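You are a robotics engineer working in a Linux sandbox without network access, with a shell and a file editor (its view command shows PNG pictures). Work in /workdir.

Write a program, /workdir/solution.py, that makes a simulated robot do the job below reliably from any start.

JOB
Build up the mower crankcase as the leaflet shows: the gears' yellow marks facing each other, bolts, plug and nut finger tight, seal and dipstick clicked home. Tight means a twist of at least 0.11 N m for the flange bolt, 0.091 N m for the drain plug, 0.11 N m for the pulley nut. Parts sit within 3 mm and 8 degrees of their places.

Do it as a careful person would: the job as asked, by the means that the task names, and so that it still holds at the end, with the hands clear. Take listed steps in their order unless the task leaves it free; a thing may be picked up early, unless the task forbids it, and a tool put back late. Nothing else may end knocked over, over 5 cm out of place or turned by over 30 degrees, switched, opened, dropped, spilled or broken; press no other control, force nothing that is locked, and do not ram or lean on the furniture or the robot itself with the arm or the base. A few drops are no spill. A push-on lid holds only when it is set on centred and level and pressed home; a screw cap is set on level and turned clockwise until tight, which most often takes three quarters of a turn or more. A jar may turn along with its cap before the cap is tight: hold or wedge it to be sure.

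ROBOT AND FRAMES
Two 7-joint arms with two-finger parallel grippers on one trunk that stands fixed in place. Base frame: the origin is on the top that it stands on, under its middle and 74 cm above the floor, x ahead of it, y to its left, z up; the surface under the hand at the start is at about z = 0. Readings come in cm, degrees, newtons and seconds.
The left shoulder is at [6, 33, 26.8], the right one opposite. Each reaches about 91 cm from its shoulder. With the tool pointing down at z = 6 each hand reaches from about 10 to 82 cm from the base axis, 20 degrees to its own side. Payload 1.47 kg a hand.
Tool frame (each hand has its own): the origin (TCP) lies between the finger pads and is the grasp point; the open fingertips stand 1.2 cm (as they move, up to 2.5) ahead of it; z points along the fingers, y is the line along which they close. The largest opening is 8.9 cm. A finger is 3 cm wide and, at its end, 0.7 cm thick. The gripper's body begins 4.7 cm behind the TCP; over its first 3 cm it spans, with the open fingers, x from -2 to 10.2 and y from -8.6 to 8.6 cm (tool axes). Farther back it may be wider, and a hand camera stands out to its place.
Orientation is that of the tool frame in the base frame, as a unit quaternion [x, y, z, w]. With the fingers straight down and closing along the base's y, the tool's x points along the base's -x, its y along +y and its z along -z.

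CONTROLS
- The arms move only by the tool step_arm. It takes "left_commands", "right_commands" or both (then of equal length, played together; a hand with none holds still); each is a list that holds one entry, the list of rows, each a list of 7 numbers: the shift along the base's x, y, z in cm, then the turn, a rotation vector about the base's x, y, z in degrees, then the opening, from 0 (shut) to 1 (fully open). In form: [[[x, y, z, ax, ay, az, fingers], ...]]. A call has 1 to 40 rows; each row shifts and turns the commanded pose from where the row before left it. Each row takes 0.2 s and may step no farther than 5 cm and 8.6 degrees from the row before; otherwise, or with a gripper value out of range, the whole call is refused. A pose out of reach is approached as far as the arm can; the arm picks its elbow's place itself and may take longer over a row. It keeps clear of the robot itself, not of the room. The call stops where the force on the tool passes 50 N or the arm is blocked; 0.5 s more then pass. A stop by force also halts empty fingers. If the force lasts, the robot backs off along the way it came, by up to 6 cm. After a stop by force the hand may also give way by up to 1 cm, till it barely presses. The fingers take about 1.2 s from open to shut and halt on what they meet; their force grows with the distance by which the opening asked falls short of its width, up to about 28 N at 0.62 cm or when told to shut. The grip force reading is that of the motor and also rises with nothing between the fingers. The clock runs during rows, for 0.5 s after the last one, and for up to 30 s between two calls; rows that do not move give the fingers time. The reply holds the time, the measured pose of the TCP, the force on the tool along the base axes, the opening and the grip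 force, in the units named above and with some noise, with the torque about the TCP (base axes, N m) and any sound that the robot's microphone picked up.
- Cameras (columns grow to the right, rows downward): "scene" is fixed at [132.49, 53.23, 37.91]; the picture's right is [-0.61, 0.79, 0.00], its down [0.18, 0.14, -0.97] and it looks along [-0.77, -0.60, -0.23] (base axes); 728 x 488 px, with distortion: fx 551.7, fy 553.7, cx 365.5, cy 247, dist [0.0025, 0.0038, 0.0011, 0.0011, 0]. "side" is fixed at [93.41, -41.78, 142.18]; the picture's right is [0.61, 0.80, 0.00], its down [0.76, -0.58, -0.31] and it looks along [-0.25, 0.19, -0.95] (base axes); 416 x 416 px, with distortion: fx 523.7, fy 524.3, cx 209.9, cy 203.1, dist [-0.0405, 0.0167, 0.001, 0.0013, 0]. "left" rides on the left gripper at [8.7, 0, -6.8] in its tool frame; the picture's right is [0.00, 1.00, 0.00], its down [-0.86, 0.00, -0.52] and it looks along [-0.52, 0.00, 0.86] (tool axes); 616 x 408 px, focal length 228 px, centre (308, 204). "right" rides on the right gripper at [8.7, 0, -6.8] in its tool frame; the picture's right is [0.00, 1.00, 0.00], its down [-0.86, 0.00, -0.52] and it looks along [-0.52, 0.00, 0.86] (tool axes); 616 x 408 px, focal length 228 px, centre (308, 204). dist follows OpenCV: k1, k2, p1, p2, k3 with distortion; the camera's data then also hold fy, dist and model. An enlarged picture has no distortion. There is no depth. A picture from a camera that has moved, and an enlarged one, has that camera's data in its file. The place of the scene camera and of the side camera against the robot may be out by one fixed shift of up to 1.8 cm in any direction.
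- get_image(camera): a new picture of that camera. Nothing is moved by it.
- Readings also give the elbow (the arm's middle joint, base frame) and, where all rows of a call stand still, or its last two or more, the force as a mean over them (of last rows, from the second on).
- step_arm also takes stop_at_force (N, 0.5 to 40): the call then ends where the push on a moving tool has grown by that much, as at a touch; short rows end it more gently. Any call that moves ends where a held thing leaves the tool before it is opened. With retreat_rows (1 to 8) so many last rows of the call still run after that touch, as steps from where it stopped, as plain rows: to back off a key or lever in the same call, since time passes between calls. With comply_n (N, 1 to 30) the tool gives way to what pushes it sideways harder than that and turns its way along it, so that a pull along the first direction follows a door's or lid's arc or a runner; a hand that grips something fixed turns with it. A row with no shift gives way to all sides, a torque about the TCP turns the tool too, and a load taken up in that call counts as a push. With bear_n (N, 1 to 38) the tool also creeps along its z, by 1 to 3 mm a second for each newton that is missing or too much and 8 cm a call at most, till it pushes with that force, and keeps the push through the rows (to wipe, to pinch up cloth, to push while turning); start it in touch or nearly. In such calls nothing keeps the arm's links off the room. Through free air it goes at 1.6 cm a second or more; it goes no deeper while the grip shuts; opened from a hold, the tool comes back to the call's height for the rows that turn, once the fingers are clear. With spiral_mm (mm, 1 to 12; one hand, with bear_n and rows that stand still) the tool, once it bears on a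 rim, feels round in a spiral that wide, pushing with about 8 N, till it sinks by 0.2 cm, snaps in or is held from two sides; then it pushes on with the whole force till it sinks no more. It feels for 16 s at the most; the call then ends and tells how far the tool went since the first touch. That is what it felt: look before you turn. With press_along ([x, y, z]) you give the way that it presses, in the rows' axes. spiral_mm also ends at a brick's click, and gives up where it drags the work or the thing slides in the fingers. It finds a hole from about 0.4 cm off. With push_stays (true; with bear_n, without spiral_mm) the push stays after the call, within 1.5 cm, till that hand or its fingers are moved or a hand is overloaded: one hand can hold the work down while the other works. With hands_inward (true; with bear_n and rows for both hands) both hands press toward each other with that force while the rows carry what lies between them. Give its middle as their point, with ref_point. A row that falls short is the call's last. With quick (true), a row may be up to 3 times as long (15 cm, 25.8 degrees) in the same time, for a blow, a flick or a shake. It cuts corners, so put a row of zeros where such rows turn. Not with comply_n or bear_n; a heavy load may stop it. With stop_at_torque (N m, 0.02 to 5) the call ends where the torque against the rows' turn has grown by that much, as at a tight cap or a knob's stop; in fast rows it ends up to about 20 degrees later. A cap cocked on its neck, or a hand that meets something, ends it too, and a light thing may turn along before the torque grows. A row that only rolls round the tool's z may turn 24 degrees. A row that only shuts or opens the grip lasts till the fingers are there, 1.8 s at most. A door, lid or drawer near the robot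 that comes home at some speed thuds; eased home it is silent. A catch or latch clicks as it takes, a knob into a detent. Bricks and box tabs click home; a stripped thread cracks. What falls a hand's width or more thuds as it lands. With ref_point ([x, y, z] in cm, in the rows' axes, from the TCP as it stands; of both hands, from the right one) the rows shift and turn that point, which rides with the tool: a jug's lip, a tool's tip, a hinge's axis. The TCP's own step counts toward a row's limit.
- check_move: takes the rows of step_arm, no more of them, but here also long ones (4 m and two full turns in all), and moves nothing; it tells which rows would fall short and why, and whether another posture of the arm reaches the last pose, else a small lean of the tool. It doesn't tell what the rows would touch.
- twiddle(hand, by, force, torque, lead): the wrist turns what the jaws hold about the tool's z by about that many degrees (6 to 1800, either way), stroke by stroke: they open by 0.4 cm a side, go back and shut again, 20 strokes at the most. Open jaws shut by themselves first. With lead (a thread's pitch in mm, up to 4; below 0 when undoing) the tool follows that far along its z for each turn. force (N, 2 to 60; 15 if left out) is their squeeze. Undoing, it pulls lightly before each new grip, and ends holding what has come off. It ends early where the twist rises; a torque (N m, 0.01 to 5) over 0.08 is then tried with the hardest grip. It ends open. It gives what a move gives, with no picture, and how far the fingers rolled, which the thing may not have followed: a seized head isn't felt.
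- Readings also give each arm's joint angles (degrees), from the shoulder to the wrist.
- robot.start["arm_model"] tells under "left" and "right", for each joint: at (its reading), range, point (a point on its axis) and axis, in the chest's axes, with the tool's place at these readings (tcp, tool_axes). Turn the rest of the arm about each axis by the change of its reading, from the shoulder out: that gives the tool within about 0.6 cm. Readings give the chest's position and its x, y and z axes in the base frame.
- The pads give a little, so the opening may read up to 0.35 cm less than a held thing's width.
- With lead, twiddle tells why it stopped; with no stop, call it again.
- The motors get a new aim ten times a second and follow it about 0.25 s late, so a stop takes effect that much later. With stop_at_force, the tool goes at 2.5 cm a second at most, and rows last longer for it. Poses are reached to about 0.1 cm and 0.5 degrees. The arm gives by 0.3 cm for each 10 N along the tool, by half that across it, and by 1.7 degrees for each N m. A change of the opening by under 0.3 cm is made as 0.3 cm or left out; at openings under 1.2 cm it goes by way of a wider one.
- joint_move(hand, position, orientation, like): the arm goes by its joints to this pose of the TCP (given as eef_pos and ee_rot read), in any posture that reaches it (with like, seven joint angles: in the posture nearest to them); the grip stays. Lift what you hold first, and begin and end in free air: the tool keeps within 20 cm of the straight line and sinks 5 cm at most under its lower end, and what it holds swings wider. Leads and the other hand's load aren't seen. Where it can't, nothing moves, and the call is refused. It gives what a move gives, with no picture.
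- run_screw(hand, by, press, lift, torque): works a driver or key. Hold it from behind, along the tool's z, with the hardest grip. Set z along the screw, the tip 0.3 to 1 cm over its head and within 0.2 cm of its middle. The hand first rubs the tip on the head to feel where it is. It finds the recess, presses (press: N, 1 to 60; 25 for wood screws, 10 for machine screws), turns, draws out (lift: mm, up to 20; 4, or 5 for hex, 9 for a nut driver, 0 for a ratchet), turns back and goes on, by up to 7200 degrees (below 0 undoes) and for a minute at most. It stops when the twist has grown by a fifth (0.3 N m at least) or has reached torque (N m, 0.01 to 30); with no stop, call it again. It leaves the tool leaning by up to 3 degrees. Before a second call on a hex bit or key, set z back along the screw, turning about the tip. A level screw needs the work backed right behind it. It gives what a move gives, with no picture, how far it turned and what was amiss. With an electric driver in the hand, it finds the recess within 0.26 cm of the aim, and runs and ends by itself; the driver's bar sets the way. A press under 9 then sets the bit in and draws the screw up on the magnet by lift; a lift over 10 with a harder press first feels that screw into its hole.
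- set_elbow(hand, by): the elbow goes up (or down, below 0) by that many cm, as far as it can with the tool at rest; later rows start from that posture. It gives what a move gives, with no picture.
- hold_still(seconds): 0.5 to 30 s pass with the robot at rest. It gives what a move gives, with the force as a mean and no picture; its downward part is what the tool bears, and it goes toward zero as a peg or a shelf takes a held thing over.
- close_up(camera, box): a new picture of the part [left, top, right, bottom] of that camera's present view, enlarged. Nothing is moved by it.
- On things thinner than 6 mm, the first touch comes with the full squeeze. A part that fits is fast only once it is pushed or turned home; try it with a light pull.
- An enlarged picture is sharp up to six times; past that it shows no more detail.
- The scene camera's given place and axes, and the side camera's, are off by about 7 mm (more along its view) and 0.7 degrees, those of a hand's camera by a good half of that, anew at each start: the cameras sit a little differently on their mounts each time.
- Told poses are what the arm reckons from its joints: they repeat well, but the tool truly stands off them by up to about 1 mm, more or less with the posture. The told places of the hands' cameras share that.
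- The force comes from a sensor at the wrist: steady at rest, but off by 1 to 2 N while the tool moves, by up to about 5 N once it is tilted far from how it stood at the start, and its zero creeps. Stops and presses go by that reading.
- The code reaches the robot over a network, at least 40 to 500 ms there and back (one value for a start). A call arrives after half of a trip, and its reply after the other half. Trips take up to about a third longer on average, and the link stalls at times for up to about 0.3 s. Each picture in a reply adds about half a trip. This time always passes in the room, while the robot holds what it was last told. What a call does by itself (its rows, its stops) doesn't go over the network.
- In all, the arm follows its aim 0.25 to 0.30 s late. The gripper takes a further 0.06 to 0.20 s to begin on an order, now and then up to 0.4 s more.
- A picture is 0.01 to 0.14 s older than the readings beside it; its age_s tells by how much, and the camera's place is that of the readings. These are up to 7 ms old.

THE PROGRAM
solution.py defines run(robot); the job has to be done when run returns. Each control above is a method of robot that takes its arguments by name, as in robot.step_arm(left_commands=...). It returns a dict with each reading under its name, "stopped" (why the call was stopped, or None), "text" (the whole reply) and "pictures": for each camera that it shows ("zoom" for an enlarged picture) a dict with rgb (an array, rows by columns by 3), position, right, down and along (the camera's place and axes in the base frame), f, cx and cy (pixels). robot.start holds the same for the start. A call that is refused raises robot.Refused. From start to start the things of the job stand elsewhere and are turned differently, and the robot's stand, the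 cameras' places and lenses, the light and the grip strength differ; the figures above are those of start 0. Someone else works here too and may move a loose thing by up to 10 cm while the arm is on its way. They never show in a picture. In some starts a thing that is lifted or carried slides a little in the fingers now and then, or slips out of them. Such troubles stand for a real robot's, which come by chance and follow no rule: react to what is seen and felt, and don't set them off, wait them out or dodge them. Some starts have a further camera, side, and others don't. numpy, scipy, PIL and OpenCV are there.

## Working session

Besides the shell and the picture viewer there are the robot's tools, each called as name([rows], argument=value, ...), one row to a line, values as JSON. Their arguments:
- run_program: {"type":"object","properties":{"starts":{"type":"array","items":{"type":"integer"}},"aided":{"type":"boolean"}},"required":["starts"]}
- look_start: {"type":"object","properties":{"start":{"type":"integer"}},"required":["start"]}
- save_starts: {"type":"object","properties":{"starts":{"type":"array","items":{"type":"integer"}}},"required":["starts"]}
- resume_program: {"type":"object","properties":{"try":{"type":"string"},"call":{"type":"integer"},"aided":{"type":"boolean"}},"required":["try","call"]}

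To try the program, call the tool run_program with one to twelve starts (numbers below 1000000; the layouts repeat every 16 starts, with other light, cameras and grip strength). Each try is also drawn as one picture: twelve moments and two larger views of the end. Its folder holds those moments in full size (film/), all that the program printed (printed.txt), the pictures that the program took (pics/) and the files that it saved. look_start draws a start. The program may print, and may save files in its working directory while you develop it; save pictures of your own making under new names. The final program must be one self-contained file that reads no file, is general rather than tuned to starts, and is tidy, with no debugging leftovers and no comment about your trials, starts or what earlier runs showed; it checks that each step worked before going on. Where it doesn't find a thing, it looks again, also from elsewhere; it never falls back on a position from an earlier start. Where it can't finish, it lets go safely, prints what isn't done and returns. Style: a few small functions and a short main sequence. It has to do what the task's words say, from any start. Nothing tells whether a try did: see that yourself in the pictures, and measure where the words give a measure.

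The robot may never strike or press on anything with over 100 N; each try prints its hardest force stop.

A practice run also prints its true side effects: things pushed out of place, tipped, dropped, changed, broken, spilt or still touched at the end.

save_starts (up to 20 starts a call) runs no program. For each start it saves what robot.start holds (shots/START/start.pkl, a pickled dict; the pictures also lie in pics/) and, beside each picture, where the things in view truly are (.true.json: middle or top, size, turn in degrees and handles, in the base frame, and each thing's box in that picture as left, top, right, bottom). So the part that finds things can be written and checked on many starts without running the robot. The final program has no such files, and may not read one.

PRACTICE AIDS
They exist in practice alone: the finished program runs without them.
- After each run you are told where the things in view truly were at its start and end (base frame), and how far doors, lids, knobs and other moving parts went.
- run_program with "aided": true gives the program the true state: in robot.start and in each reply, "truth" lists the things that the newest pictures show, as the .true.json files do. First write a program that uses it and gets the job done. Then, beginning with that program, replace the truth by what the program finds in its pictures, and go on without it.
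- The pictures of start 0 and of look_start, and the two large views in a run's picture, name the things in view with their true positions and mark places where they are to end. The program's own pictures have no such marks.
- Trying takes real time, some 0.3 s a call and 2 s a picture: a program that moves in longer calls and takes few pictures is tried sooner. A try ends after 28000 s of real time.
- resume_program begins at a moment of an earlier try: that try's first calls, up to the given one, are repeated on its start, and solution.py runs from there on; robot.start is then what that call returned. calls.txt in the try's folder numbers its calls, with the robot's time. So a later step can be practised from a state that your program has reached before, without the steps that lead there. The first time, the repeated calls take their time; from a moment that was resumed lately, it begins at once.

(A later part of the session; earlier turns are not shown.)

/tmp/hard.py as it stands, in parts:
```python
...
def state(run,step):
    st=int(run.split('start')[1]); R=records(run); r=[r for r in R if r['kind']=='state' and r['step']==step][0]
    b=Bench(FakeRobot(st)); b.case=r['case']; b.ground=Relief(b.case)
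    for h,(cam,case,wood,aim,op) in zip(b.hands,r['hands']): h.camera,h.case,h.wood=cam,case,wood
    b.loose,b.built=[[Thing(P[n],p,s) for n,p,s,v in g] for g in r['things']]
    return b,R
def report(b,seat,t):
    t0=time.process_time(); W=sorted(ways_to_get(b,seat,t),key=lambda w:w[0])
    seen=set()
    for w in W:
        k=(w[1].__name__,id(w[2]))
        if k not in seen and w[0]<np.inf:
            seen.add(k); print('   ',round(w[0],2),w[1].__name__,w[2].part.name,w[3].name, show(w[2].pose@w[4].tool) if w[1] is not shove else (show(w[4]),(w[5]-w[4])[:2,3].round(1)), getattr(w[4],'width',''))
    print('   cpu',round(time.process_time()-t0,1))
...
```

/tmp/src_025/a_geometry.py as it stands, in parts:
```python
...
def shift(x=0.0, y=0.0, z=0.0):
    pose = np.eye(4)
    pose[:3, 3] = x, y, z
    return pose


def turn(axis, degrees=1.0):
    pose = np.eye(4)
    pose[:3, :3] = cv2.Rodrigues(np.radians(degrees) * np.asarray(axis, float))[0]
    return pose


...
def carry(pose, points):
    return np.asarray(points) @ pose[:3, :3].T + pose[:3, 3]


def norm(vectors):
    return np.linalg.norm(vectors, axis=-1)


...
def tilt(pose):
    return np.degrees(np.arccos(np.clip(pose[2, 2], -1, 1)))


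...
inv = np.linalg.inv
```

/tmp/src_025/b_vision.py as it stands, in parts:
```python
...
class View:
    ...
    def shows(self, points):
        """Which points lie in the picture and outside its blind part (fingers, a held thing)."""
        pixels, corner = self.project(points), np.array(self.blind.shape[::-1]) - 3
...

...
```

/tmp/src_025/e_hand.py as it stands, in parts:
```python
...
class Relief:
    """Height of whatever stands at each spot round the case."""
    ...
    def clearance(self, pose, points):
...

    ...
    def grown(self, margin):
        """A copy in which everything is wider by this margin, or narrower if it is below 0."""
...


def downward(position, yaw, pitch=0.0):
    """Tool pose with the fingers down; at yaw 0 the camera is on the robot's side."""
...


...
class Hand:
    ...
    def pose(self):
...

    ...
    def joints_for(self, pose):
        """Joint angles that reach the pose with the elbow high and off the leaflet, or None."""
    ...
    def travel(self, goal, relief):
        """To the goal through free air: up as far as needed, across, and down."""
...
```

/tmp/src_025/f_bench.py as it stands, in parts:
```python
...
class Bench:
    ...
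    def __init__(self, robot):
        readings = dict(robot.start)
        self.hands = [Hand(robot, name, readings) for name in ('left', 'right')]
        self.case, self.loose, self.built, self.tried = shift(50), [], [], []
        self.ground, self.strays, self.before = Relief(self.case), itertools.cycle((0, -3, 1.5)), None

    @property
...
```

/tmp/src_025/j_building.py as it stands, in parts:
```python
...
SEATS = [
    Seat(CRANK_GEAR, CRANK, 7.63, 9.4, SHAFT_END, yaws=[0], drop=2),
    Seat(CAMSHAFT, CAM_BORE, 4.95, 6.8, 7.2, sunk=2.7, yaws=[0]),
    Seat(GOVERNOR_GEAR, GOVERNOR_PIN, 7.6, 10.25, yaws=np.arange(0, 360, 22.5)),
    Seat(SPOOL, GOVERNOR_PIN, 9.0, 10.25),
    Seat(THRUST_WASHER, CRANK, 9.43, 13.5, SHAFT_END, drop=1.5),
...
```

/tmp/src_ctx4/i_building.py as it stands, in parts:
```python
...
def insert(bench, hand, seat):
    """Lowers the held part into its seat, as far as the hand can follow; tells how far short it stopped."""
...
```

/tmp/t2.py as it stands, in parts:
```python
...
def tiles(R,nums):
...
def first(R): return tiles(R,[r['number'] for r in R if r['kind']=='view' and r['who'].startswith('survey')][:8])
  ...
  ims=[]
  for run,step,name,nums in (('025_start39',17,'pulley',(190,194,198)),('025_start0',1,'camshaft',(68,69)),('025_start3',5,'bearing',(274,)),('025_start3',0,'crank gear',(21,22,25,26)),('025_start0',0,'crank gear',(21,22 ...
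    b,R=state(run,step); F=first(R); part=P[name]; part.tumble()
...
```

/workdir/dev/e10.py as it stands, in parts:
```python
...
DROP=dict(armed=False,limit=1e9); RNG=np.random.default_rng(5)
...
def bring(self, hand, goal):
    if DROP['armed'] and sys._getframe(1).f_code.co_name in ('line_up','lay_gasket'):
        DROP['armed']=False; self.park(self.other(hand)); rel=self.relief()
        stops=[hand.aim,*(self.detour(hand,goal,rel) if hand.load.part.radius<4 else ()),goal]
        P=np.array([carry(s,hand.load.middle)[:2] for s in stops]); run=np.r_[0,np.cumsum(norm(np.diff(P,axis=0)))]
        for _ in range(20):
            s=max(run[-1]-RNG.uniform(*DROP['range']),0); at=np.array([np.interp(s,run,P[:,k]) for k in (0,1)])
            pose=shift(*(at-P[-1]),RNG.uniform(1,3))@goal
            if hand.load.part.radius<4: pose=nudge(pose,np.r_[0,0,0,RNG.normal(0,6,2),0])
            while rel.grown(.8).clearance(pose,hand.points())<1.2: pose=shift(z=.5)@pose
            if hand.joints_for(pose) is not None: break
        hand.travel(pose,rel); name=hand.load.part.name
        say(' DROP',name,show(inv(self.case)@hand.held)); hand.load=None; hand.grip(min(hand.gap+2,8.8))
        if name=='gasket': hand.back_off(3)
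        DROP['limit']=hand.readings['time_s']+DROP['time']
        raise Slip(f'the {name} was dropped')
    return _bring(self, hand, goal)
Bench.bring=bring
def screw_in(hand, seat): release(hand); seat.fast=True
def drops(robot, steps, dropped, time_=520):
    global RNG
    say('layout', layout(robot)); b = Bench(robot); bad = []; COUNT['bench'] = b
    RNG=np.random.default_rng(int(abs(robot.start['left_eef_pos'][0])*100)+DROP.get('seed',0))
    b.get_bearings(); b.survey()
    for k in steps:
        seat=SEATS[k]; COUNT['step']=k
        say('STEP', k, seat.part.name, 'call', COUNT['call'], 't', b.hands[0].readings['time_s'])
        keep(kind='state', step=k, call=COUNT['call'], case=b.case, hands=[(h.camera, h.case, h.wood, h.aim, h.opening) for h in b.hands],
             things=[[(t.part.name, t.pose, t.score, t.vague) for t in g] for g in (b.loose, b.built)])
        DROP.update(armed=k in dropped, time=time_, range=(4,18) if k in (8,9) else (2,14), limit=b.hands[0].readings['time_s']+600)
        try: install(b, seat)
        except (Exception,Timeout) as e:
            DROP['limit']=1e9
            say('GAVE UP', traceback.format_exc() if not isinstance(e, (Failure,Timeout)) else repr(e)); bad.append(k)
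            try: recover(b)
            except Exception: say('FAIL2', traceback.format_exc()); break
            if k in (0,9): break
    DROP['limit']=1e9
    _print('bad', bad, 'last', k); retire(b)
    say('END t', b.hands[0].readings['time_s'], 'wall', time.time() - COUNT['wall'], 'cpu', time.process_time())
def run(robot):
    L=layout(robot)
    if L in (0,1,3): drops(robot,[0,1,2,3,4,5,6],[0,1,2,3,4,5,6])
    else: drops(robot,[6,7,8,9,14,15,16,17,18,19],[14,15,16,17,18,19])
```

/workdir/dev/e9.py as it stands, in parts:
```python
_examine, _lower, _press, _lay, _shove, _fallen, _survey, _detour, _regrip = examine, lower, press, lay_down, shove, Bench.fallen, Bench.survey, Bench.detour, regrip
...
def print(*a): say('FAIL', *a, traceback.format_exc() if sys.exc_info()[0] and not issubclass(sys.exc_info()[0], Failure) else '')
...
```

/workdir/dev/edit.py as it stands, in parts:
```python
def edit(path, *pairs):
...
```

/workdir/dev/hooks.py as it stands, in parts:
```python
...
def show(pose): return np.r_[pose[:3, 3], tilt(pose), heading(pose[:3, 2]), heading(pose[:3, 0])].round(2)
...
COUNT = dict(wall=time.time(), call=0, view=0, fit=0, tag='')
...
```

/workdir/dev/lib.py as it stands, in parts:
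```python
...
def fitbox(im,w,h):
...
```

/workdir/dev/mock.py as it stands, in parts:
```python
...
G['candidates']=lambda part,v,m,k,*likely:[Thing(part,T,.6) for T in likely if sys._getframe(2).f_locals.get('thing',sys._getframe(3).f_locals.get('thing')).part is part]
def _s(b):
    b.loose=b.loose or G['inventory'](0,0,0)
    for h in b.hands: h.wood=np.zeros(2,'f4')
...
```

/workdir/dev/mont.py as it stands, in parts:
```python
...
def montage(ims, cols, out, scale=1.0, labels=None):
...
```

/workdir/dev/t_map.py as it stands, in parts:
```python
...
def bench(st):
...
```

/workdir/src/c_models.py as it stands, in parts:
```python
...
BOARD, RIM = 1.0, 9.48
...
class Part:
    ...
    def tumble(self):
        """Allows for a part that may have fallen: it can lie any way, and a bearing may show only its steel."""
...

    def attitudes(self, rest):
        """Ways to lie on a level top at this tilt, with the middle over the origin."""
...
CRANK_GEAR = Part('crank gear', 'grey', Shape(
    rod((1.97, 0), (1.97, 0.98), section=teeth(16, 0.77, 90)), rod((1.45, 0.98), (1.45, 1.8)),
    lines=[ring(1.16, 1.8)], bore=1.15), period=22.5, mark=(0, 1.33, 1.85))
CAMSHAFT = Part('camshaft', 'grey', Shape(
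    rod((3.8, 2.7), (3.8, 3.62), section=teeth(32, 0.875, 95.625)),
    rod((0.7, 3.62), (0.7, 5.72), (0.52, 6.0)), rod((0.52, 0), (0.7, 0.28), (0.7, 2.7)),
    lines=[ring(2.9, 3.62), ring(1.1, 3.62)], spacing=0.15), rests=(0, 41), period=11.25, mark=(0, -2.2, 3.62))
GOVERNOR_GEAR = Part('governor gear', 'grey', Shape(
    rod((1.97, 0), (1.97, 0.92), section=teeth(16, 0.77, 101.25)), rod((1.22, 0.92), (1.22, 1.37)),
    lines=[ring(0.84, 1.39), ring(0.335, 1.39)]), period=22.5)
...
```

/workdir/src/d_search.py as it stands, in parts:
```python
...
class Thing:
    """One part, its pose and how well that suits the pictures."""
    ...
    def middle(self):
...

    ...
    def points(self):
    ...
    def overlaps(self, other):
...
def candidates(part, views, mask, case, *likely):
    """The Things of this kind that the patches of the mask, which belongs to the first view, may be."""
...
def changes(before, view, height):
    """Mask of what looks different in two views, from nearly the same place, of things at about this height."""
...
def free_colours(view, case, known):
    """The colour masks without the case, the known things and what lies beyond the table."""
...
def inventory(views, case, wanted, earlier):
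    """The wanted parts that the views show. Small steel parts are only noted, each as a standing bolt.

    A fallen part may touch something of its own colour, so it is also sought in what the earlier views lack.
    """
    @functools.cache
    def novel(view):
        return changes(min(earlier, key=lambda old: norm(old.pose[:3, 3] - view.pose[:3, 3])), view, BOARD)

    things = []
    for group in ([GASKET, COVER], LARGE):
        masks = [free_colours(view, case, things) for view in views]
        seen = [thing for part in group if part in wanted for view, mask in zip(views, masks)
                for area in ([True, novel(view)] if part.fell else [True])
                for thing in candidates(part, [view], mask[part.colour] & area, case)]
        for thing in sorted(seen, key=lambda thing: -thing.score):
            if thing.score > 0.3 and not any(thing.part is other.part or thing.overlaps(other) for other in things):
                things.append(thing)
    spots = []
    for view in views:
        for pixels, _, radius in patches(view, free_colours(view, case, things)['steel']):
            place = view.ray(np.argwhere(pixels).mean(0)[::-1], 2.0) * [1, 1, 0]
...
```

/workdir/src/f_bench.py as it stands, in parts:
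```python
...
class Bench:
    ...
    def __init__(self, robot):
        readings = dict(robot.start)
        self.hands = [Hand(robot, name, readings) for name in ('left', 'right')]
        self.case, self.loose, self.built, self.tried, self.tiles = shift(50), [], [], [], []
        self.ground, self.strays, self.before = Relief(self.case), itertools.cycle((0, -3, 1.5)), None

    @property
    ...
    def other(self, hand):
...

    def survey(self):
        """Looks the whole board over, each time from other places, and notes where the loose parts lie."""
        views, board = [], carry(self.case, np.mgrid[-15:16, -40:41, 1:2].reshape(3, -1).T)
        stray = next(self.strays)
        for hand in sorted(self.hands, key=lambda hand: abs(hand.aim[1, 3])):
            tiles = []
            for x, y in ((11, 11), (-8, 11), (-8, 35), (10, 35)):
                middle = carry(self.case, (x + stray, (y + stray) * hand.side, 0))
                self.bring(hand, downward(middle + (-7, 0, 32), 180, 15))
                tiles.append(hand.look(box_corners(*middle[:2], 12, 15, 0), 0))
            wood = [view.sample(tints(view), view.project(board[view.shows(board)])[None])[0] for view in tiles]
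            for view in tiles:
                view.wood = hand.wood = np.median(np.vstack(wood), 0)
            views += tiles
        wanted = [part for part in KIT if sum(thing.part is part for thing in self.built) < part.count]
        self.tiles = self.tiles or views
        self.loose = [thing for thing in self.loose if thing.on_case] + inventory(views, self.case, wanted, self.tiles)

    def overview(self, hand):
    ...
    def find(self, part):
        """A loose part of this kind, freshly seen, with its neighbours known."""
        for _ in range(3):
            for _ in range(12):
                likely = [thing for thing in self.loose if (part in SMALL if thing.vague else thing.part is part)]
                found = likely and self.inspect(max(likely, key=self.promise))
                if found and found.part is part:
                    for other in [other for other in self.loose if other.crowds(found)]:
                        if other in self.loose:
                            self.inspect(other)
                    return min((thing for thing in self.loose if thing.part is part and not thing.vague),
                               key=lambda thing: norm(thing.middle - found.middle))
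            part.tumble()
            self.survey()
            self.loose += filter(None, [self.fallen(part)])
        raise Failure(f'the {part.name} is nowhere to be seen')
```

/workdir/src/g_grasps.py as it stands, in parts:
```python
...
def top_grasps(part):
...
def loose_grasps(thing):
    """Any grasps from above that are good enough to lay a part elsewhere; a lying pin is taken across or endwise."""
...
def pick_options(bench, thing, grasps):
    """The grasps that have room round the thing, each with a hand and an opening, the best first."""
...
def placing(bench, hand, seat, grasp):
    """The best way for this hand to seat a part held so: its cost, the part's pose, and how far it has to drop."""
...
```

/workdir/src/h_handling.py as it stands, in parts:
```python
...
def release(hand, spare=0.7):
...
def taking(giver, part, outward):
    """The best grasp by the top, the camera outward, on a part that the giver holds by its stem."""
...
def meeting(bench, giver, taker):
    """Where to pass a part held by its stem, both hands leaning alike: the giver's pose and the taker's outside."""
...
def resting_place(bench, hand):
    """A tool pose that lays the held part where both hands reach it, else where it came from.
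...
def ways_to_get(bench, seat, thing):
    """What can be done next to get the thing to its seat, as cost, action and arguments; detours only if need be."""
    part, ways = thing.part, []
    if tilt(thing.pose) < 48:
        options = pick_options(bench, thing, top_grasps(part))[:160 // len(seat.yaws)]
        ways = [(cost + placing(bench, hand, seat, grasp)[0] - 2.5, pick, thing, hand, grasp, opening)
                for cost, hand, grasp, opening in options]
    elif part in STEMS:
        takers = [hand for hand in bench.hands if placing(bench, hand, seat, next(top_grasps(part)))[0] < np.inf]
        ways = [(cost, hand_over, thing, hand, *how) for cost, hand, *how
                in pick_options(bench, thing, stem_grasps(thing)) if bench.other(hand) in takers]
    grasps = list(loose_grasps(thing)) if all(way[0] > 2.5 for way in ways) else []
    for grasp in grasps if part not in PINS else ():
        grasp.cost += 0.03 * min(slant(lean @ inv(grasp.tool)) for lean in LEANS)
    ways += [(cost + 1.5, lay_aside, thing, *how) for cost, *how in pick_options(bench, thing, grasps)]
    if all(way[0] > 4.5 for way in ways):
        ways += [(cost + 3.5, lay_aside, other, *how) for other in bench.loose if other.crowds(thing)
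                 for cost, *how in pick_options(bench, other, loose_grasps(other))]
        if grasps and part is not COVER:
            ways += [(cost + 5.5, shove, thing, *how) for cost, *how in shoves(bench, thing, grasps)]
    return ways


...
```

View /tmp/m.png

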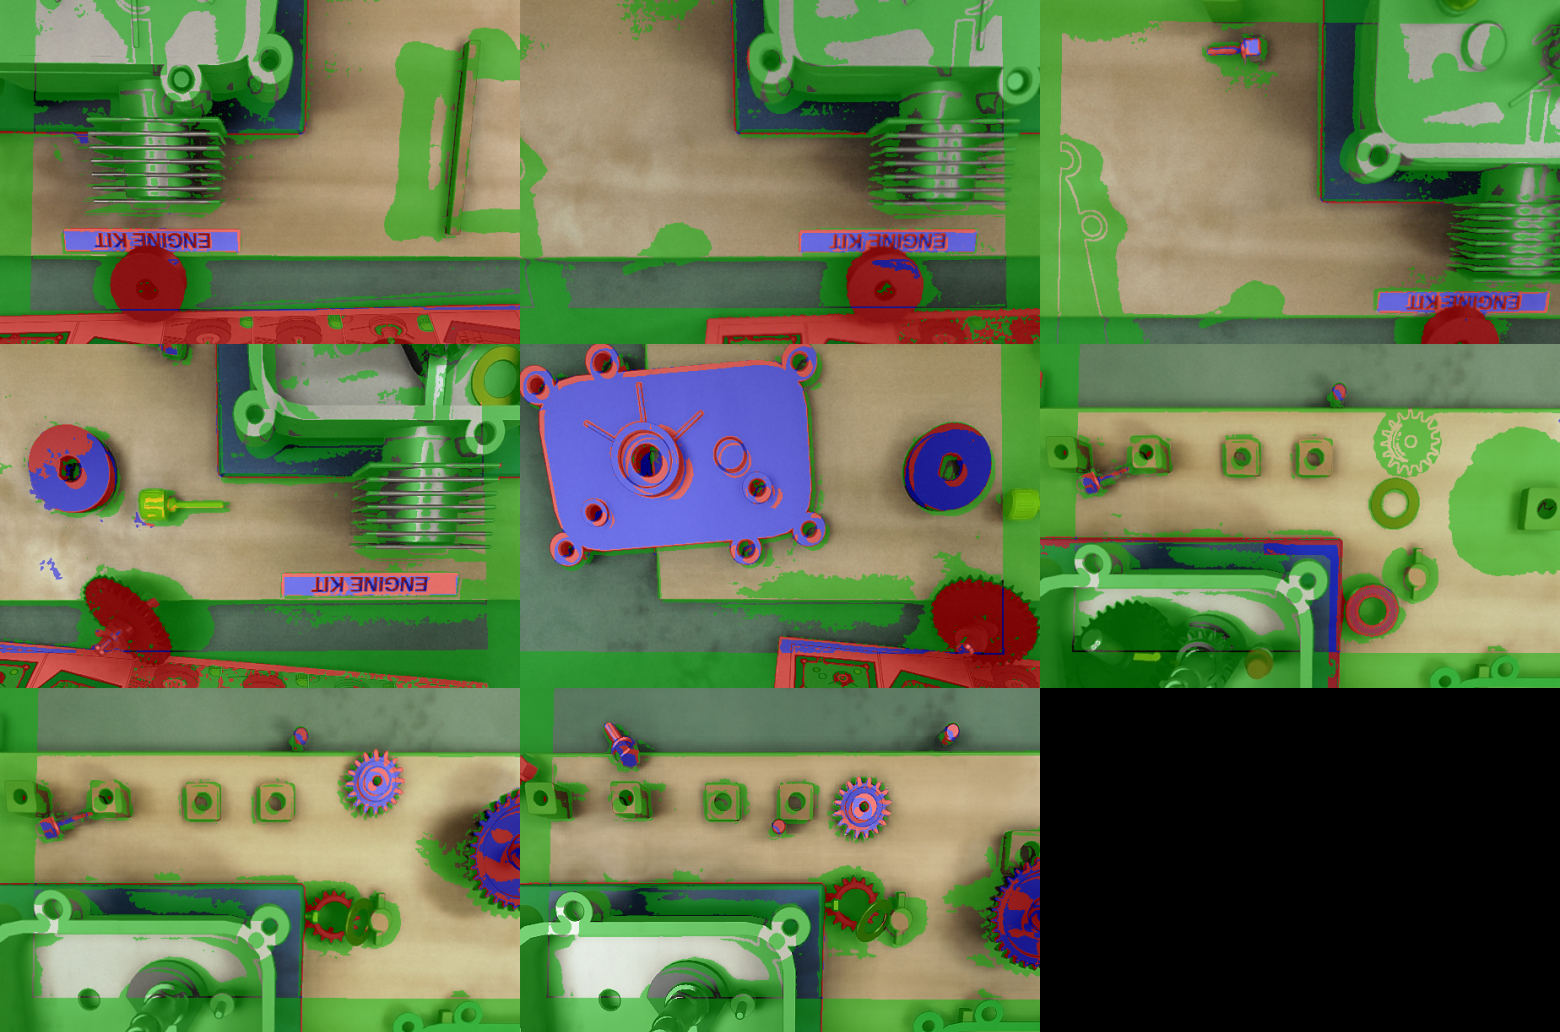

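```bash
cd /workdir && python3 - <<'EOF'
import sys; sys.path.insert(0,'dev')
from edit import edit
edit('src/d_search.py',
('''    A fallen part may touch something of its own colour, so it is also sought in what the earlier views lack.
''','''    A fallen part may touch something of its own colour, so it is also sought in what is new since the earlier
    views, if there are any from the same places.
'''),
("if part.fell else [True])","if part.fell and earlier else [True])"))
edit('src/f_bench.py',
("""        self.case, self.loose, self.built, self.tried, self.tiles = shift(50), [], [], [], []
        self.ground, self.strays, self.before = Relief(self.case), itertools.cycle((0, -3, 1.5)), None
""","""        self.case, self.loose, self.built, self.tried = shift(50), [], [], []
        self.ground, self.tiles, self.before = Relief(self.case), [], None
"""),
('''    def survey(self):
        """Looks the whole board over, each time from other places, and notes where the loose parts lie."""''',
'''    def survey(self, stray=0.0):
        """Looks the whole board over, from this far off the usual places, and notes where the loose parts lie."""'''),
("""        stray = next(self.strays)
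""",""),
("""        self.tiles = self.tiles or views
        self.loose = [thing for thing in self.loose if thing.on_case] + inventory(views, self.case, wanted, self.tiles)
""","""        found = inventory(views, self.case, wanted, [] if stray else self.tiles)
        self.loose, self.tiles = [thing for thing in self.loose if thing.on_case] + found, self.tiles or views
"""),
("""        for _ in range(3):
            for _ in range(12):""","""        for stray in (-3, 1.5, 0):
            for _ in range(12):"""),
("""            self.survey()
            self.loose +=""","""            self.survey(stray)
            self.loose +="""))
edit('dev/e9.py',("""def survey(self):
    _survey(self);""","""def survey(self, *a):
    _survey(self, *a);"""))
EOF
cat > /tmp/t3.py <<'EOF'
import sys; sys.path.insert(0,'/tmp')
from t2 import *
ims=[]
for run,step,name,lo,hi,at in (('025_start39',17,'pulley',189,260,(31.9,10.2)),('025_start0',1,'camshaft',67,130,(32.3,7.9)),('025_start3',5,'bearing',274,340,(51.9,-8.3))):
    b,R=state(run,step); F=first(R); part=P[name]; part.tumble()
    nums=[r['number'] for r in R if r['kind']=='view' and r['who'].startswith('survey') and lo<=r['number']<=hi and min(norm(r['pose'][:3,3]-o.pose[:3,3]) for o in F)<.5]
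    for v in tiles(R,nums[:8]):
        if not v.shows(np.array([[*at,2]]))[0]: continue
        t0=time.process_time(); n=changes(min(F,key=lambda o:norm(o.pose[:3,3]-v.pose[:3,3])),v,BOARD); m=free_colours(v,b.case,[])[part.colour]
        C=sorted(candidates(part,[v],m&n,b.case),key=lambda t:-t.score)[:2]
        im=v.rgb[...,::-1].copy(); im[m&~n]=im[m&~n]//2+np.uint8([120,0,0]); im[m&n]=im[m&n]//2+np.uint8([0,0,120]); im[n&~m]=im[n&~m]//2+np.uint8([0,90,0])
        ims.append(fitbox(im,520,520)); print(name,v.number,round(time.process_time()-t0,1),[(t.middle.round(1).tolist(),round(tilt(t.pose)),round(float(t.score),2)) for t in C])
montage(ims,3,'/tmp/m.png')
EOF
python3 /tmp/t3.py
```

```text
pulley 207 3.6 [([31.7, 10.3, 1.3], 12, 0.57), ([32.0, 10.1, 2.4], 26, 0.4)]
pulley 211 3.9 [([31.7, 10.4, 1.6], 15, 0.48), ([31.7, 10.5, 1.8], 15, 0.46)]
camshaft 85 4.0 [([32.0, 8.1, 2.9], 135, 0.17), ([32.8, 6.9, 4.0], 90, 0.17)]
camshaft 86 4.4 [([31.7, 8.0, 2.9], 138, 0.18), ([32.2, 7.7, 3.6], 127, 0.18)]
bearing 299 1.1 [([52.2, -8.0, 3.7], 55, 0.51), ([51.8, -8.3, 1.7], 14, 0.48)]
bearing 300 1.0 [([51.9, -8.3, 1.7], 1, 0.31), ([51.9, -8.4, 2.5], 49, 0.31)]
```

View /tmp/m.png

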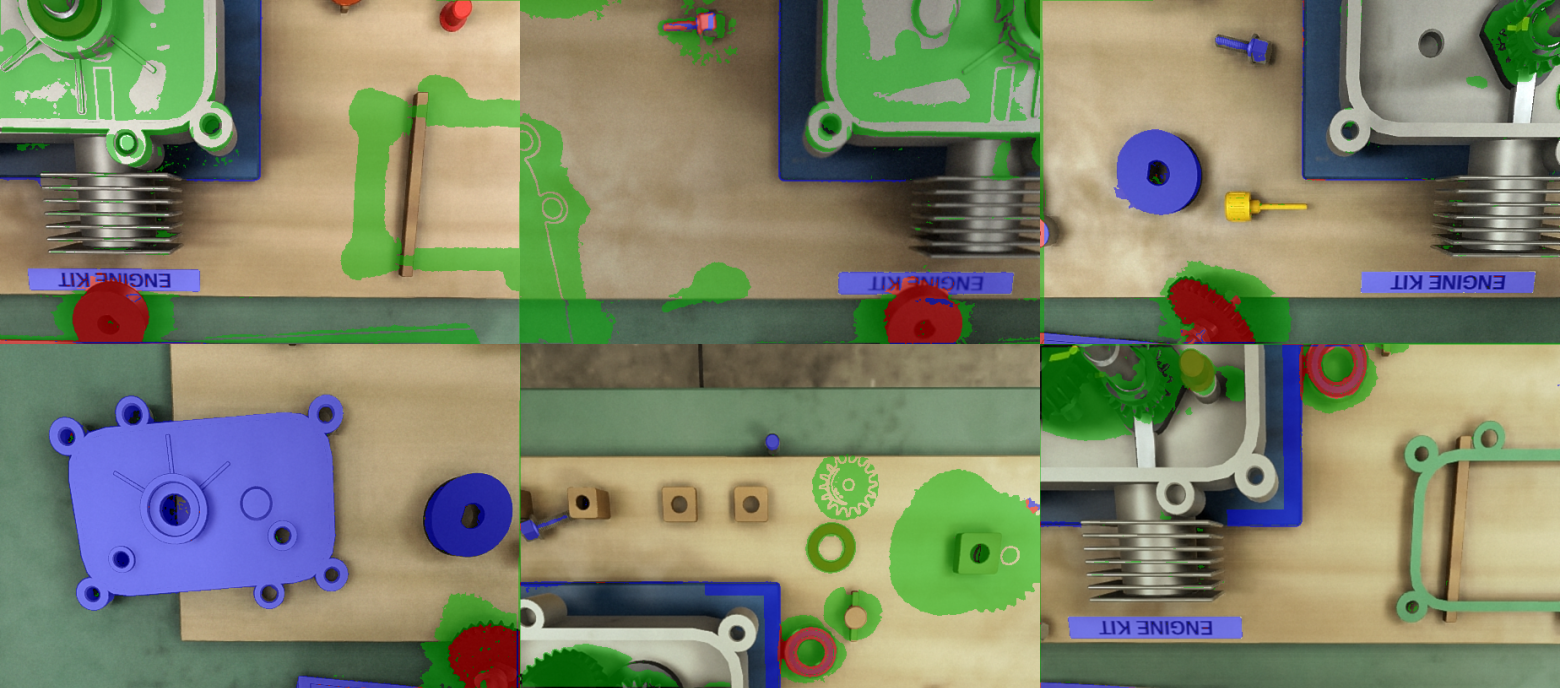

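```bash
cd /workdir && cat > /tmp/t4.py <<'EOF'
import sys; sys.path.insert(0,'/tmp')
from t2 import *
b,R=state('025_start3',1)
# cam in the case, held by the rim
cam=[r for r in R if r['kind']=='fit' and r['who']=='inspect' and r['name']=='camshaft'][1]['pose']
t=Thing(CAMSHAFT,cam); b.loose=[x for x in b.loose if x.part is not CAMSHAFT]+[t]
report(b,SEATS[1],t)
c,h,g,o=pick_options(b,t,list(loose_grasps(t)))[0]
h.load,h.source=Thing(CAMSHAFT,inv(g.tool)),cam; h.aim=shift(z=4)@cam@g.tool; h.readings[f'{h.name}_finger_gap']=g.width; b.loose.remove(t)
t0=time.process_time(); p=resting_place(b,h); print('rest',show(p),show(p@h.load.pose),time.process_time()-t0); h.load=None
# upside-down gears
for st,step in (('025_start3',2),('025_start39',6)):
  b,R=state(st,step); keep=list(b.loose)
  for part,seat,rest in ((GOVERNOR_GEAR,SEATS[2],180),(CRANK_GEAR,SEATS[0],180),(CAMSHAFT,SEATS[1],139),(GOVERNOR_GEAR,SEATS[2],90)):
    for xy in ((0,-14),(-1,-22),(2,20)):
        t=Thing(part,shift(*carry(b.case,(*xy,1)))@turn(Z,37)@next(part.attitudes(rest)))
        b.loose=[x for x in keep if x.part is not part and not x.overlaps(t)]+[t]; b.built=[]
        W=sorted(ways_to_get(b,seat,t),key=lambda w:w[0])
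        if not W or W[0][0]==np.inf: print(st,part.name,rest,xy,'none'); continue
        w=W[0]; s=f'{st} {part.name} {rest} {xy} {w[0]:.2f} {w[1].__name__} {w[3].name}'
        if w[1] is hand_over:
            h,g=w[3],w[4]; h.load=Thing(part,inv(g.tool)); b.loose.remove(t)
            try:
                pose,out=meeting(b,h,b.other(h)); th=Thing(part,pose@h.load.pose); tg=taking(pose,th,out)
                rel=inv(pose)@th.pose@tg.tool
                s+=f' giver {show(pose).round()} taker {show(th.pose@tg.tool).round()} cross {np.degrees(np.arccos(abs(rel[1,1]))):.0f} j {h.joints_for(pose).round()} {b.other(h).joints_for(th.pose@tg.tool).round()}'
            except Failure as e: s+=f' {e}'
            h.load=None
        print(s)
EOF
python3 /tmp/t4.py 2>&1 | sed 's/  */ /g'; grep -h "hand_over\|pass_on" runs/02[1-5]*/out.txt | wc -l; grep -h "^ pick" runs/02[1-5]*/out.txt | awk -F'in part' '{print $2, $1}' | tr -d '[]' | awk '$4<30' | cut -c1-200 | head
```

```text
 2.13 lay_aside camshaft left [ 48.708 8.221 12.101 180. 151.234 -56.157] 5.389475407405786
 cpu 6.9
rest [ 59.428 32.013 6.41 140. 90. -0. ] [ 59.428 34.534 1.032 0.227 -90. 52.124] 0.028647249999998792
025_start3 governor gear 180 (0, -14) 0.23 hand_over left giver [ 49. 25. 27. 90. -90. -135.] taker [49. 21. 27. 90. 90. 0.] cross 90 j [-23. 17. 0. 122. 72. 105. 39.] [ 37. 27. 0. 106. 117. 64. -50.]
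025_start3 governor gear 180 (-1, -22) 2.54 lay_aside right
025_start3 governor gear 180 (2, 20) 0.20 hand_over left giver [ 49. 25. 27. 90. -90. -135.] taker [49. 21. 27. 90. 90. 0.] cross 90 j [-23. 17. 0. 122. 72. 105. 39.] [ 37. 27. 0. 106. 117. 64. -50.]
025_start3 crank gear 180 (0, -14) 1.87 lay_aside left
025_start3 crank gear 180 (-1, -22) 2.47 lay_aside right
025_start3 crank gear 180 (2, 20) 1.82 lay_aside left
025_start3 camshaft 139 (0, -14) 2.04 lay_aside left
025_start3 camshaft 139 (-1, -22) 2.01 lay_aside left
025_start3 camshaft 139 (2, 20) 2.06 lay_aside left
025_start3 governor gear 90 (0, -14) 0.87 hand_over left giver [ 49. 31. 32. 135. -90. 90.] taker [ 49. 27. 33. 135. 90. -171.] cross 78 j [-19. -2. 0. 112. 42. 89. 62.] [ 48. 30. 0. 74. 41. 47. -165.]
025_start3 governor gear 90 (-1, -22) 0.83 hand_over left giver [ 49. 25. 12. 135. -90. 90.] taker [ 49. 21. 13. 135. 90. -0.] cross 90 j [ -9. 11. 0. 130. 53. 61. 46.] [46. 35. 0. 96. 68. 32. -8.]
025_start3 governor gear 90 (2, 20) 1.60 hand_over left giver [ 49. 25. 12. 140. -90. 90.] taker [ 49. 21. 13. 140. 90. -10.] cross 78 j [ -7. 9. 0. 131. 50. 58. 50.] [47. 34. 0. 95. 58. 32. 14.]
025_start39 governor gear 180 (0, -14) 0.23 hand_over left giver [ 49. 30. 27. 90. -90. -135.] taker [49. 26. 27. 90. 90. 0.] cross 90 j [-29. 20. 0. 116. 68. 110. 39.] [ 42. 32. 0. 98. 120. 59. -48.]
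025_start39 governor gear 180 (-1, -22) 4.19 lay_aside right
025_start39 governor gear 180 (2, 20) 0.64 hand_over left giver [ 49. 30. 27. 90. -90. -135.] taker [49. 26. 27. 90. 90. 0.] cross 90 j [-29. 20. 0. 116. 68. 110. 39.] [ 42. 32. 0. 98. 120. 59. -48.]
025_start39 crank gear 180 (0, -14) 0.25 hand_over left giver [ 44. 30. 27. 90. -90. -135.] taker [ 44. 25. 27. 90. 90. 171.] cross 0 j [-33. 14. 0. 125. 64. 111. 36.] [ 44. 25. 0. 108. 124. 60. 37.]
025_start39 crank gear 180 (-1, -22) 3.08 lay_aside right
025_start39 crank gear 180 (2, 20) 0.51 hand_over left giver [ 44. 30. 27. 90. -90. -135.] taker [44. 25. 27. 90. 90. 45.] cross 0 j [-33. 14. 0. 125. 64. 111. 36.] [ 44. 25. 0. 108. 124. 60. 37.]
025_start39 camshaft 139 (0, -14) 2.04 lay_aside left
025_start39 camshaft 139 (-1, -22) 1.99 lay_aside left
025_start39 camshaft 139 (2, 20) 2.08 lay_aside left
025_start39 governor gear 90 (0, -14) 0.86 hand_over left giver [ 49. 30. 32. 135. -90. 90.] taker [ 49. 26. 33. 135. 90. -171.] cross 78 j [-18. -3. 0. 113. 42. 88. 63.] [ 47. 29. 0. 76. 41. 47. -167.]
025_start39 governor gear 90 (-1, -22) 0.77 hand_over left giver [ 49. 30. 12. 135. -90. 90.] taker [ 49. 26. 13. 135. 90. -0.] cross 90 j [-15. 12. 0. 127. 48. 66. 44.] [49. 41. 0. 86. 63. 31. -1.]
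025_start39 governor gear 90 (2, 20) 2.75 hand_over left giver [ 44. 30. 15. 144. -90. 90.] taker [ 44. 26. 16. 144. 90. -78.] cross 10 j [-13. -3. 0. 138. 40. 62. 52.] [ 53. 33. 0. 94. 43. 31. 100.]
1223
  0.   0.  -1.7  0.   0.  90.  width 0.94 opening 2.34 cost 0.00 j -5. 44.  0. 85. -1. 51. -4.  pick drain plug left tool  69.21  38.3    3.96 179.53  65.34   0.18 
   -0.09   -0.15   -1.46   24.     59.12 -120.88 width 3.94 opening 5.34 cost 3.37 j  2. 43.  0. 87. 21. 67. 42.  pick governor gear right tool  61.93 -23.96   3.87 156.   129.74 -50.26 
  -0.17   0.03  -1.46  24.   -10.81 169.19 width 3.90 opening 5.30 cost 3.50 j 21. 36.  0. 97. -2. 71. -4.  pick governor gear right tool   52.02  -16.56    3.88  156.   -153.8    26.2  
   -0.17   -0.     -1.46   24.      1.64 -178.36 width 3.94 opening 5.34 cost 3.41 j  -1.  31.   0. 105.   2.  67.   3.  pick governor gear left tool   51.88   33.26    3.88  156.   -175.56    4.44 
   -0.16   -0.07   -1.46   24.     24.09 -155.91 width 3.90 opening 5.30 cost 3.41 j  1. 40.  0. 91.  0. 73.  1.  pick governor gear left tool   56.75   32.2     3.89  156.   -179.81    0.19 
```

```bash
cd /workdir && python3 - <<'EOF'
import sys; sys.path.insert(0,'dev')
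from edit import edit
edit('src/h_handling.py',
("""        takers = [hand for hand in bench.hands if placing(bench, hand, seat, next(top_grasps(part)))[0] < np.inf]
""","""        takers = [hand for hand in bench.hands
                  if any(placing(bench, hand, seat, grasp)[0] < np.inf for grasp in list(top_grasps(part))[::12])]
"""))
edit('dev/e10.py',
("""        hand.travel(pose,rel); name""","""        mode=DROP['modes'].get(COUNT['step'])
        if mode:
            rest=resting_place(self,hand); spot=carry(rest,hand.load.middle)
            pose=shift(z=2)@rest
            if mode=='flip':
                for z,lean in itertools.product((10,12,14,17,20,24),(110,100)):
                    pose=turn(X,-hand.side*lean)@downward((0,0,0),-90*hand.side); pose=shift(*(np.r_[spot[:2],z]-carry(pose,hand.load.middle)))@pose
                    if rel.grown(.8).clearance(pose,hand.points())>3 and hand.joints_for(pose) is not None and carry(pose,[0,0,-34])[2]>9: break
        hand.travel(pose,rel); name"""),
("range=(4,18) if k in (8,9) else (2,14)","range=(5,26) if k in (8,9) else (2,16)"),
("def screw_in(hand, seat): release(hand); seat.fast=True\n",""),
("""    if L in (0,1,3): drops(robot,[0,1,2,3,4,5,6],[0,1,2,3,4,5,6])
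    else: drops(robot,[6,7,8,9,14,15,16,17,18,19],[14,15,16,17,18,19])""",
"""    DROP['modes']={0:'flip',1:'flip',2:'flip',4:'flat'} if L in (1,3) else {}
    if L in (1,3,4): drops(robot,[0,1,2,3,4,5],[0,1,2,4,5])
    else: drops(robot,[6,7,8,9,10,11],[8,9,10,11],400)"""))
EOF
python3 dev/build.py dev/fp.py dev/e9.py && python3 dev/mock.py 3 2>&1 | tail -3; python3 dev/build.py dev/fp.py dev/e9.py dev/e10.py; timeout 200 python3 dev/mock.py 3 2>&1 | tail -3; grep -E "DROP|Traceback|Error" out.txt tmp/out.txt 2>/dev/null | tail -5; awk 'length>120' src/*.py; cat dev/mock.py | head -20
```

```text
2154 lines
bad [] last 19
2215 lines
bad [0] last 0
"""runs solution.py against a kinematic mock with vision stubbed out"""
import os, sys, pickle, time
os.environ['OMP_NUM_THREADS']=os.environ['OPENBLAS_NUM_THREADS']='1'
sys.path.insert(0,'/workdir/dev')
st=int(sys.argv[1]); import lib
rec=lib.records(sys.argv[2]) if len(sys.argv)>2 and sys.argv[2]!='L' else None
D=os.environ.get('MOCK','mock'); os.makedirs('/workdir/runs/'+D,exist_ok=True); os.chdir('/workdir/runs/'+D)
for f in ('out.txt','views.pkl'):
    if os.path.exists(f): os.remove(f)
G={}; exec(compile(open('/workdir/solution.py').read(),'solution.py','exec'),G); globals().update({k:v for k,v in G.items() if not k.startswith('__')})
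c=lib.case_y(st%16); K=shift(49.5,c); PARTS={p.name:p for p in KIT}
if sys.argv[2:]==['L']: LOOSE=pickle.load(open(f'/workdir/data/loose{st%16}.pkl','rb'))
elif rec: LOOSE=[r for r in rec if r['kind']=='state'][0]['things'][0]
else:
    up=lambda p,x,y:(p.name,shift(49.5+x,c+y,1),.6,False)
    ly=lambda p,x,y,r,a:(p.name,shift(49.5+x,c+y,1)@turn(Z,a)@next(p.attitudes(r)),.6,False)
    LOOSE=[up(CRANK_GEAR,12,-30),up(CAMSHAFT,5,-22),up(GOVERNOR_GEAR,12,-14),up(SPOOL,0,-30),up(THRUST_WASHER,0,-16),up(BEARING,4,-34),ly(DOWEL,10,-19,90,30),up(DOWEL,10,-7),
      (GASKET.name,shift(41.5,c-27.5,2),.6,False),up(COVER,-8,27),ly(BOLT,0,16,78,0),ly(BOLT,0,22,78,120),ly(BOLT,10,28,78,200),up(BOLT,10,35),up(SEAL,0,35),ly(DIPSTICK,-8,14,90,90),ly(PLUG,4,28,180,0),up(PULLEY,6,22),up(PULLEY_WASHER,0,38),up(NUT,5,38)]
class Robot:
    class Refused(Exception): pass
```

```bash
cd /workdir && grep -E "DROP|Traceback|Error|GAVE|STEP" runs/mock/out.txt | tail -5 | cut -c1-200; cp -r src /tmp/src_026
```

```text
STEP 0 crank gear call 33 t 74.0
 DROP crank gear [ 10.   -31.11  20.16 100.   -90.   163.26]
GAVE UP Traceback (most recent call last):
TypeError: _s() takes 1 positional argument but 2 were given
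```

```bash
cd /workdir && sed -i 's/def _s(self)/def _s(self,*a)/; s/def _s(b)/def _s(b,*a)/' dev/mock.py && grep -n "def _s" dev/mock.py
```

```text
49:def _s(b,*a):
```

run_program(starts=[1,4,8,13], aided=true)

```text
start 1: the program ran to its end; ended at 1645 s after 941 calls; force stops 0; side effects: en bearing on the floor; picture: runs/026_start1/film.png
truly, at the start (base frame, cm): crank gear middle [63.2, -25.5, 1.9], turned 104.0 degrees; camshaft middle [59.0, -15.0, 4.2], turned 90.0 degrees; governor gear middle [63.2, -6.7, 1.7], turned -109.0 degrees; governor spool middle [46.0, -29.5, 1.9], turned 19.0 degrees; thrust washer middle [54.5, -6.5, 2.0], turned 90.0 degrees; crank bearing middle [55.0, -30.8, 1.6], turned -136.0 degrees; dowel pin middle [67.8, 4.1, 0.5], turned 95.0 degrees; dowel pin middle [62.3, 6.0, 2.2], turned 90.0 degrees; case gasket middle [41.5, -17.5, 2.1], turned 90.0 degrees; sump cover middle [41.5, 37.4, 2.6], turned 90.0 degrees; drive pulley middle [51.8, 53.2, 1.6], turned 85.0 degrees; pulley washer middle [54.5, 43.0, 2.1], turned 90.0 degrees; flange bolt middle [65.8, 15.8, 1.3], turned -5.0 degrees; flange bolt middle [34.6, 21.1, 1.7], turned -111.0 degrees; flange bolt middle [38.1, 24.7, 1.7], turned 171.0 degrees; flange bolt middle [65.8, 22.1, 1.2], turned -23.0 degrees
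truly, at the end (base frame, cm): crank gear middle [49.5, 8.1, 8.5], turned 92.0 degrees; camshaft middle [49.5, 13.6, 7.9], turned 86.0 degrees; governor gear middle [49.5, 4.5, 8.3], turned 180.0 degrees; governor spool middle [49.5, 4.6, 9.9], turned -41.0 degrees; thrust washer middle [49.5, 8.2, 9.5], turned 96.0 degrees; crank bearing middle [61.8, -28.5, -73.4], turned 91.0 degrees; dowel pin middle [67.8, 4.1, 0.5], turned 95.0 degrees; dowel pin middle [62.3, 6.0, 2.2], turned 90.0 degrees; case gasket middle [41.5, -17.5, 2.1], turned 90.0 degrees; sump cover middle [41.5, 37.4, 2.6], turned 90.0 degrees; drive pulley middle [51.8, 53.2, 1.6], turned 85.0 degrees; pulley washer middle [54.5, 43.0, 2.1], turned 90.0 degrees; flange bolt middle [65.8, 15.8, 1.3], turned -17.0 degrees; flange bolt middle [34.6, 21.1, 1.7], turned -111.0 degrees; flange bolt middle [38.1, 24.7, 1.7], turned 171.0 degrees; flange bolt middle [65.9, 22.1, 1.2], turned -24.0 degrees
bad [5] last 5

start 4: the program ran to its end; ended at 1521 s after 862 calls; force stops 0; side effects: none; picture: runs/026_start4/film.png
truly, at the start (base frame, cm): crank gear middle [62.0, -29.5, 1.9], turned 90.0 degrees; camshaft middle [62.2, -20.9, 4.0], turned -21.0 degrees; governor gear middle [62.0, -11.5, 1.7], turned 90.0 degrees; governor spool middle [51.9, -20.6, 1.9], turned 135.0 degrees; thrust washer middle [54.5, -11.5, 2.0], turned 90.0 degrees; crank bearing middle [54.0, -28.5, 1.6], turned 90.0 degrees; dowel pin middle [66.7, -6.6, 0.5], turned -90.0 degrees; dowel pin middle [62.3, 1.0, 2.2], turned 90.0 degrees; case gasket middle [41.5, -22.5, 2.1], turned 90.0 degrees; sump cover middle [38.3, 37.3, 2.6], turned 97.0 degrees; drive pulley middle [55.3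, 30.0, 2.0], turned 90.0 degrees; pulley washer middle [54.5, 38.0, 2.1], turned 90.0 degrees; flange bolt middle [65.8, 7.4, 1.3], turned -21.0 degrees; flange bolt middle [63.5, 3.7, 1.7], turned -104.0 degrees; flange bolt middle [37.1, 20.3, 1.7], turned -108.0 degrees; flange bolt middle [62.3, 23.5, 3.1], turned 90.0 degrees
truly, at the end (base frame, cm): crank gear middle [49.6, 3.1, 8.5], turned 88.0 degrees; camshaft middle [49.5, 8.5, 7.9], turned 91.0 degrees; governor gear middle [49.6, -0.5, 8.3], turned -113.0 degrees; governor spool middle [49.5, -0.5, 9.9], turned 44.0 degrees; thrust washer middle [58.2, -7.0, 1.1], turned 159.0 degrees; crank bearing middle [49.5, 3.1, 10.0], turned 169.0 degrees; dowel pin middle [66.7, -6.6, 0.5], turned -90.0 degrees; dowel pin middle [62.3, 1.0, 2.2], turned 90.0 degrees; case gasket middle [41.5, -22.5, 2.1], turned 90.0 degrees; sump cover middle [38.3, 37.3, 2.6], turned 97.0 degrees; drive pulley middle [55.3, 30.0, 2.0], turned 90.0 degrees; pulley washer middle [54.5, 38.0, 2.1], turned 90.0 degrees; flange bolt middle [65.9, 7.4, 1.2], turned -20.0 degrees; flange bolt middle [63.5, 3.7, 1.7], turned -104.0 degrees; flange bolt middle [37.1, 20.3, 1.7], turned -108.0 degrees; flange bolt middle [62.3, 23.5, 3.1], turned 90.0 degrees
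bad [4] last 5

start 8: the program ran to its end; ended at 1677 s after 743 calls; force stops 1, the hardest at 50 N; side effects: none; picture: runs/026_start8/film.png
truly, at the start (base frame, cm): crank gear middle [62.6, -38.7, 1.9], turned 30.0 degrees; camshaft middle [59.0, -25.0, 4.2], turned 90.0 degrees; governor gear middle [62.0, -16.5, 1.7], turned 90.0 degrees; governor spool middle [52.4, -28.4, 1.9], turned -11.0 degrees; thrust washer middle [54.5, -16.5, 2.0], turned 90.0 degrees; crank bearing middle [54.0, -33.5, 1.6], turned 90.0 degrees; dowel pin middle [64.8, -8.9, 2.2], turned -167.0 degrees; dowel pin middle [66.8, -4.3, 0.5], turned -89.0 degrees; case gasket middle [41.5, -27.5, 2.1], turned 90.0 degrees; sump cover middle [33.8, 32.9, 2.6], turned 165.0 degrees; drive pulley middle [54.7, 22.3, 2.0], turned -80.0 degrees; pulley washer middle [54.5, 33.0, 2.1], turned 90.0 degrees; flange bolt middle [59.9, -3.1, 1.7], turned 118.0 degrees; flange bolt middle [64.2, 14.9, 1.7], turned -24.0 degrees; flange bolt middle [45.9, 13.2, 1.7], turned -112.0 degrees; flange bolt middle [62.3, 18.5, 3.1], turned 90.0 degrees
truly, at the end (base frame, cm): crank gear middle [62.6, -38.7, 1.9], turned 30.0 degrees; camshaft middle [59.0, -25.0, 4.2], turned 90.0 degrees; governor gear middle [62.0, -16.5, 1.7], turned 90.0 degrees; governor spool middle [52.4, -28.4, 1.9], turned -11.0 degrees; thrust washer middle [54.5, -16.5, 2.0], turned 90.0 degrees; crank bearing middle [54.0, -33.5, 1.6], turned 90.0 degrees; dowel pin middle [55.6, 4.0, 9.8], turned -158.0 degrees; dowel pin middle [43.5, -4.0, 9.8], turned 31.0 degrees; case gasket middle [49.5, 0.0, 9.6], turned 90.0 degrees; sump cover middle [49.5, 0.0, 11.2], turned 90.0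 degrees; drive pulley middle [54.7, 22.3, 2.0], turned -80.0 degrees; pulley washer middle [54.5, 33.0, 2.1], turned 90.0 degrees; flange bolt middle [59.9, -3.1, 1.7], turned 118.0 degrees; flange bolt middle [64.2, 14.9, 1.7], turned 18.0 degrees; flange bolt middle [54.6, 8.5, 10.6], turned 119.0 degrees; flange bolt middle [44.4, -8.4, 10.6], turned -34.0 degrees
bad [] last 11

start 13: the program ran to its end; ended at 1781 s after 820 calls; force stops 1, the hardest at 50 N; side effects: none; picture: runs/026_start13/film.png
truly, at the start (base frame, cm): crank gear middle [54.4, -35.0, 1.9], turned -47.0 degrees; camshaft middle [64.3, -20.2, 4.0], turned -70.0 degrees; governor gear middle [62.0, -11.5, 1.7], turned 90.0 degrees; governor spool middle [54.8, -17.6, 1.9], turned 93.0 degrees; thrust washer middle [54.5, -11.5, 2.0], turned 90.0 degrees; crank bearing middle [63.5, -29.3, 1.6], turned 145.0 degrees; dowel pin middle [60.4, -37.3, 0.5], turned 165.0 degrees; dowel pin middle [66.4, 13.4, 1.2], turned -20.0 degrees; case gasket middle [41.5, -22.5, 2.1], turned 90.0 degrees; sump cover middle [41.5, 32.3, 2.6], turned 90.0 degrees; drive pulley middle [55.3, 30.0, 2.0], turned 90.0 degrees; pulley washer middle [54.5, 38.0, 2.1], turned 90.0 degrees; flange bolt middle [42.6, 19.3, 1.7], turned 88.0 degrees; flange bolt middle [60.0, 12.0, 1.7], turned 78.0 degrees; flange bolt middle [58.6, 19.9, 1.7], turned 57.0 degrees; flange bolt middle [62.3, 23.5, 3.1], turned 90.0 degrees
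truly, at the end (base frame, cm): crank gear middle [54.4, -35.0, 1.9], turned -47.0 degrees; camshaft middle [64.3, -20.2, 4.0], turned -70.0 degrees; governor gear middle [62.0, -11.5, 1.7], turned 90.0 degrees; governor spool middle [54.8, -17.6, 1.9], turned 93.0 degrees; thrust washer middle [54.5, -11.5, 2.0], turned 90.0 degrees; crank bearing middle [63.5, -29.3, 1.6], turned 145.0 degrees; dowel pin middle [55.6, 9.0, 9.7], turned 135.0 degrees; dowel pin middle [43.4, 1.0, 9.7], turned -7.0 degrees; case gasket middle [42.6, -18.2, 2.1], turned 83.0 degrees; sump cover middle [49.5, 5.0, 11.1], turned 90.0 degrees; drive pulley middle [55.3, 30.0, 2.0], turned 90.0 degrees; pulley washer middle [54.5, 38.0, 2.1], turned 90.0 degrees; flange bolt middle [42.6, 19.3, 1.7], turned 88.0 degrees; flange bolt middle [44.4, -3.5, 10.4], turned -63.0 degrees; flange bolt middle [46.3, 20.5, 1.7], turned 176.0 degrees; flange bolt middle [54.6, 13.4, 10.4], turned 168.0 degrees
bad [8] last 11
```

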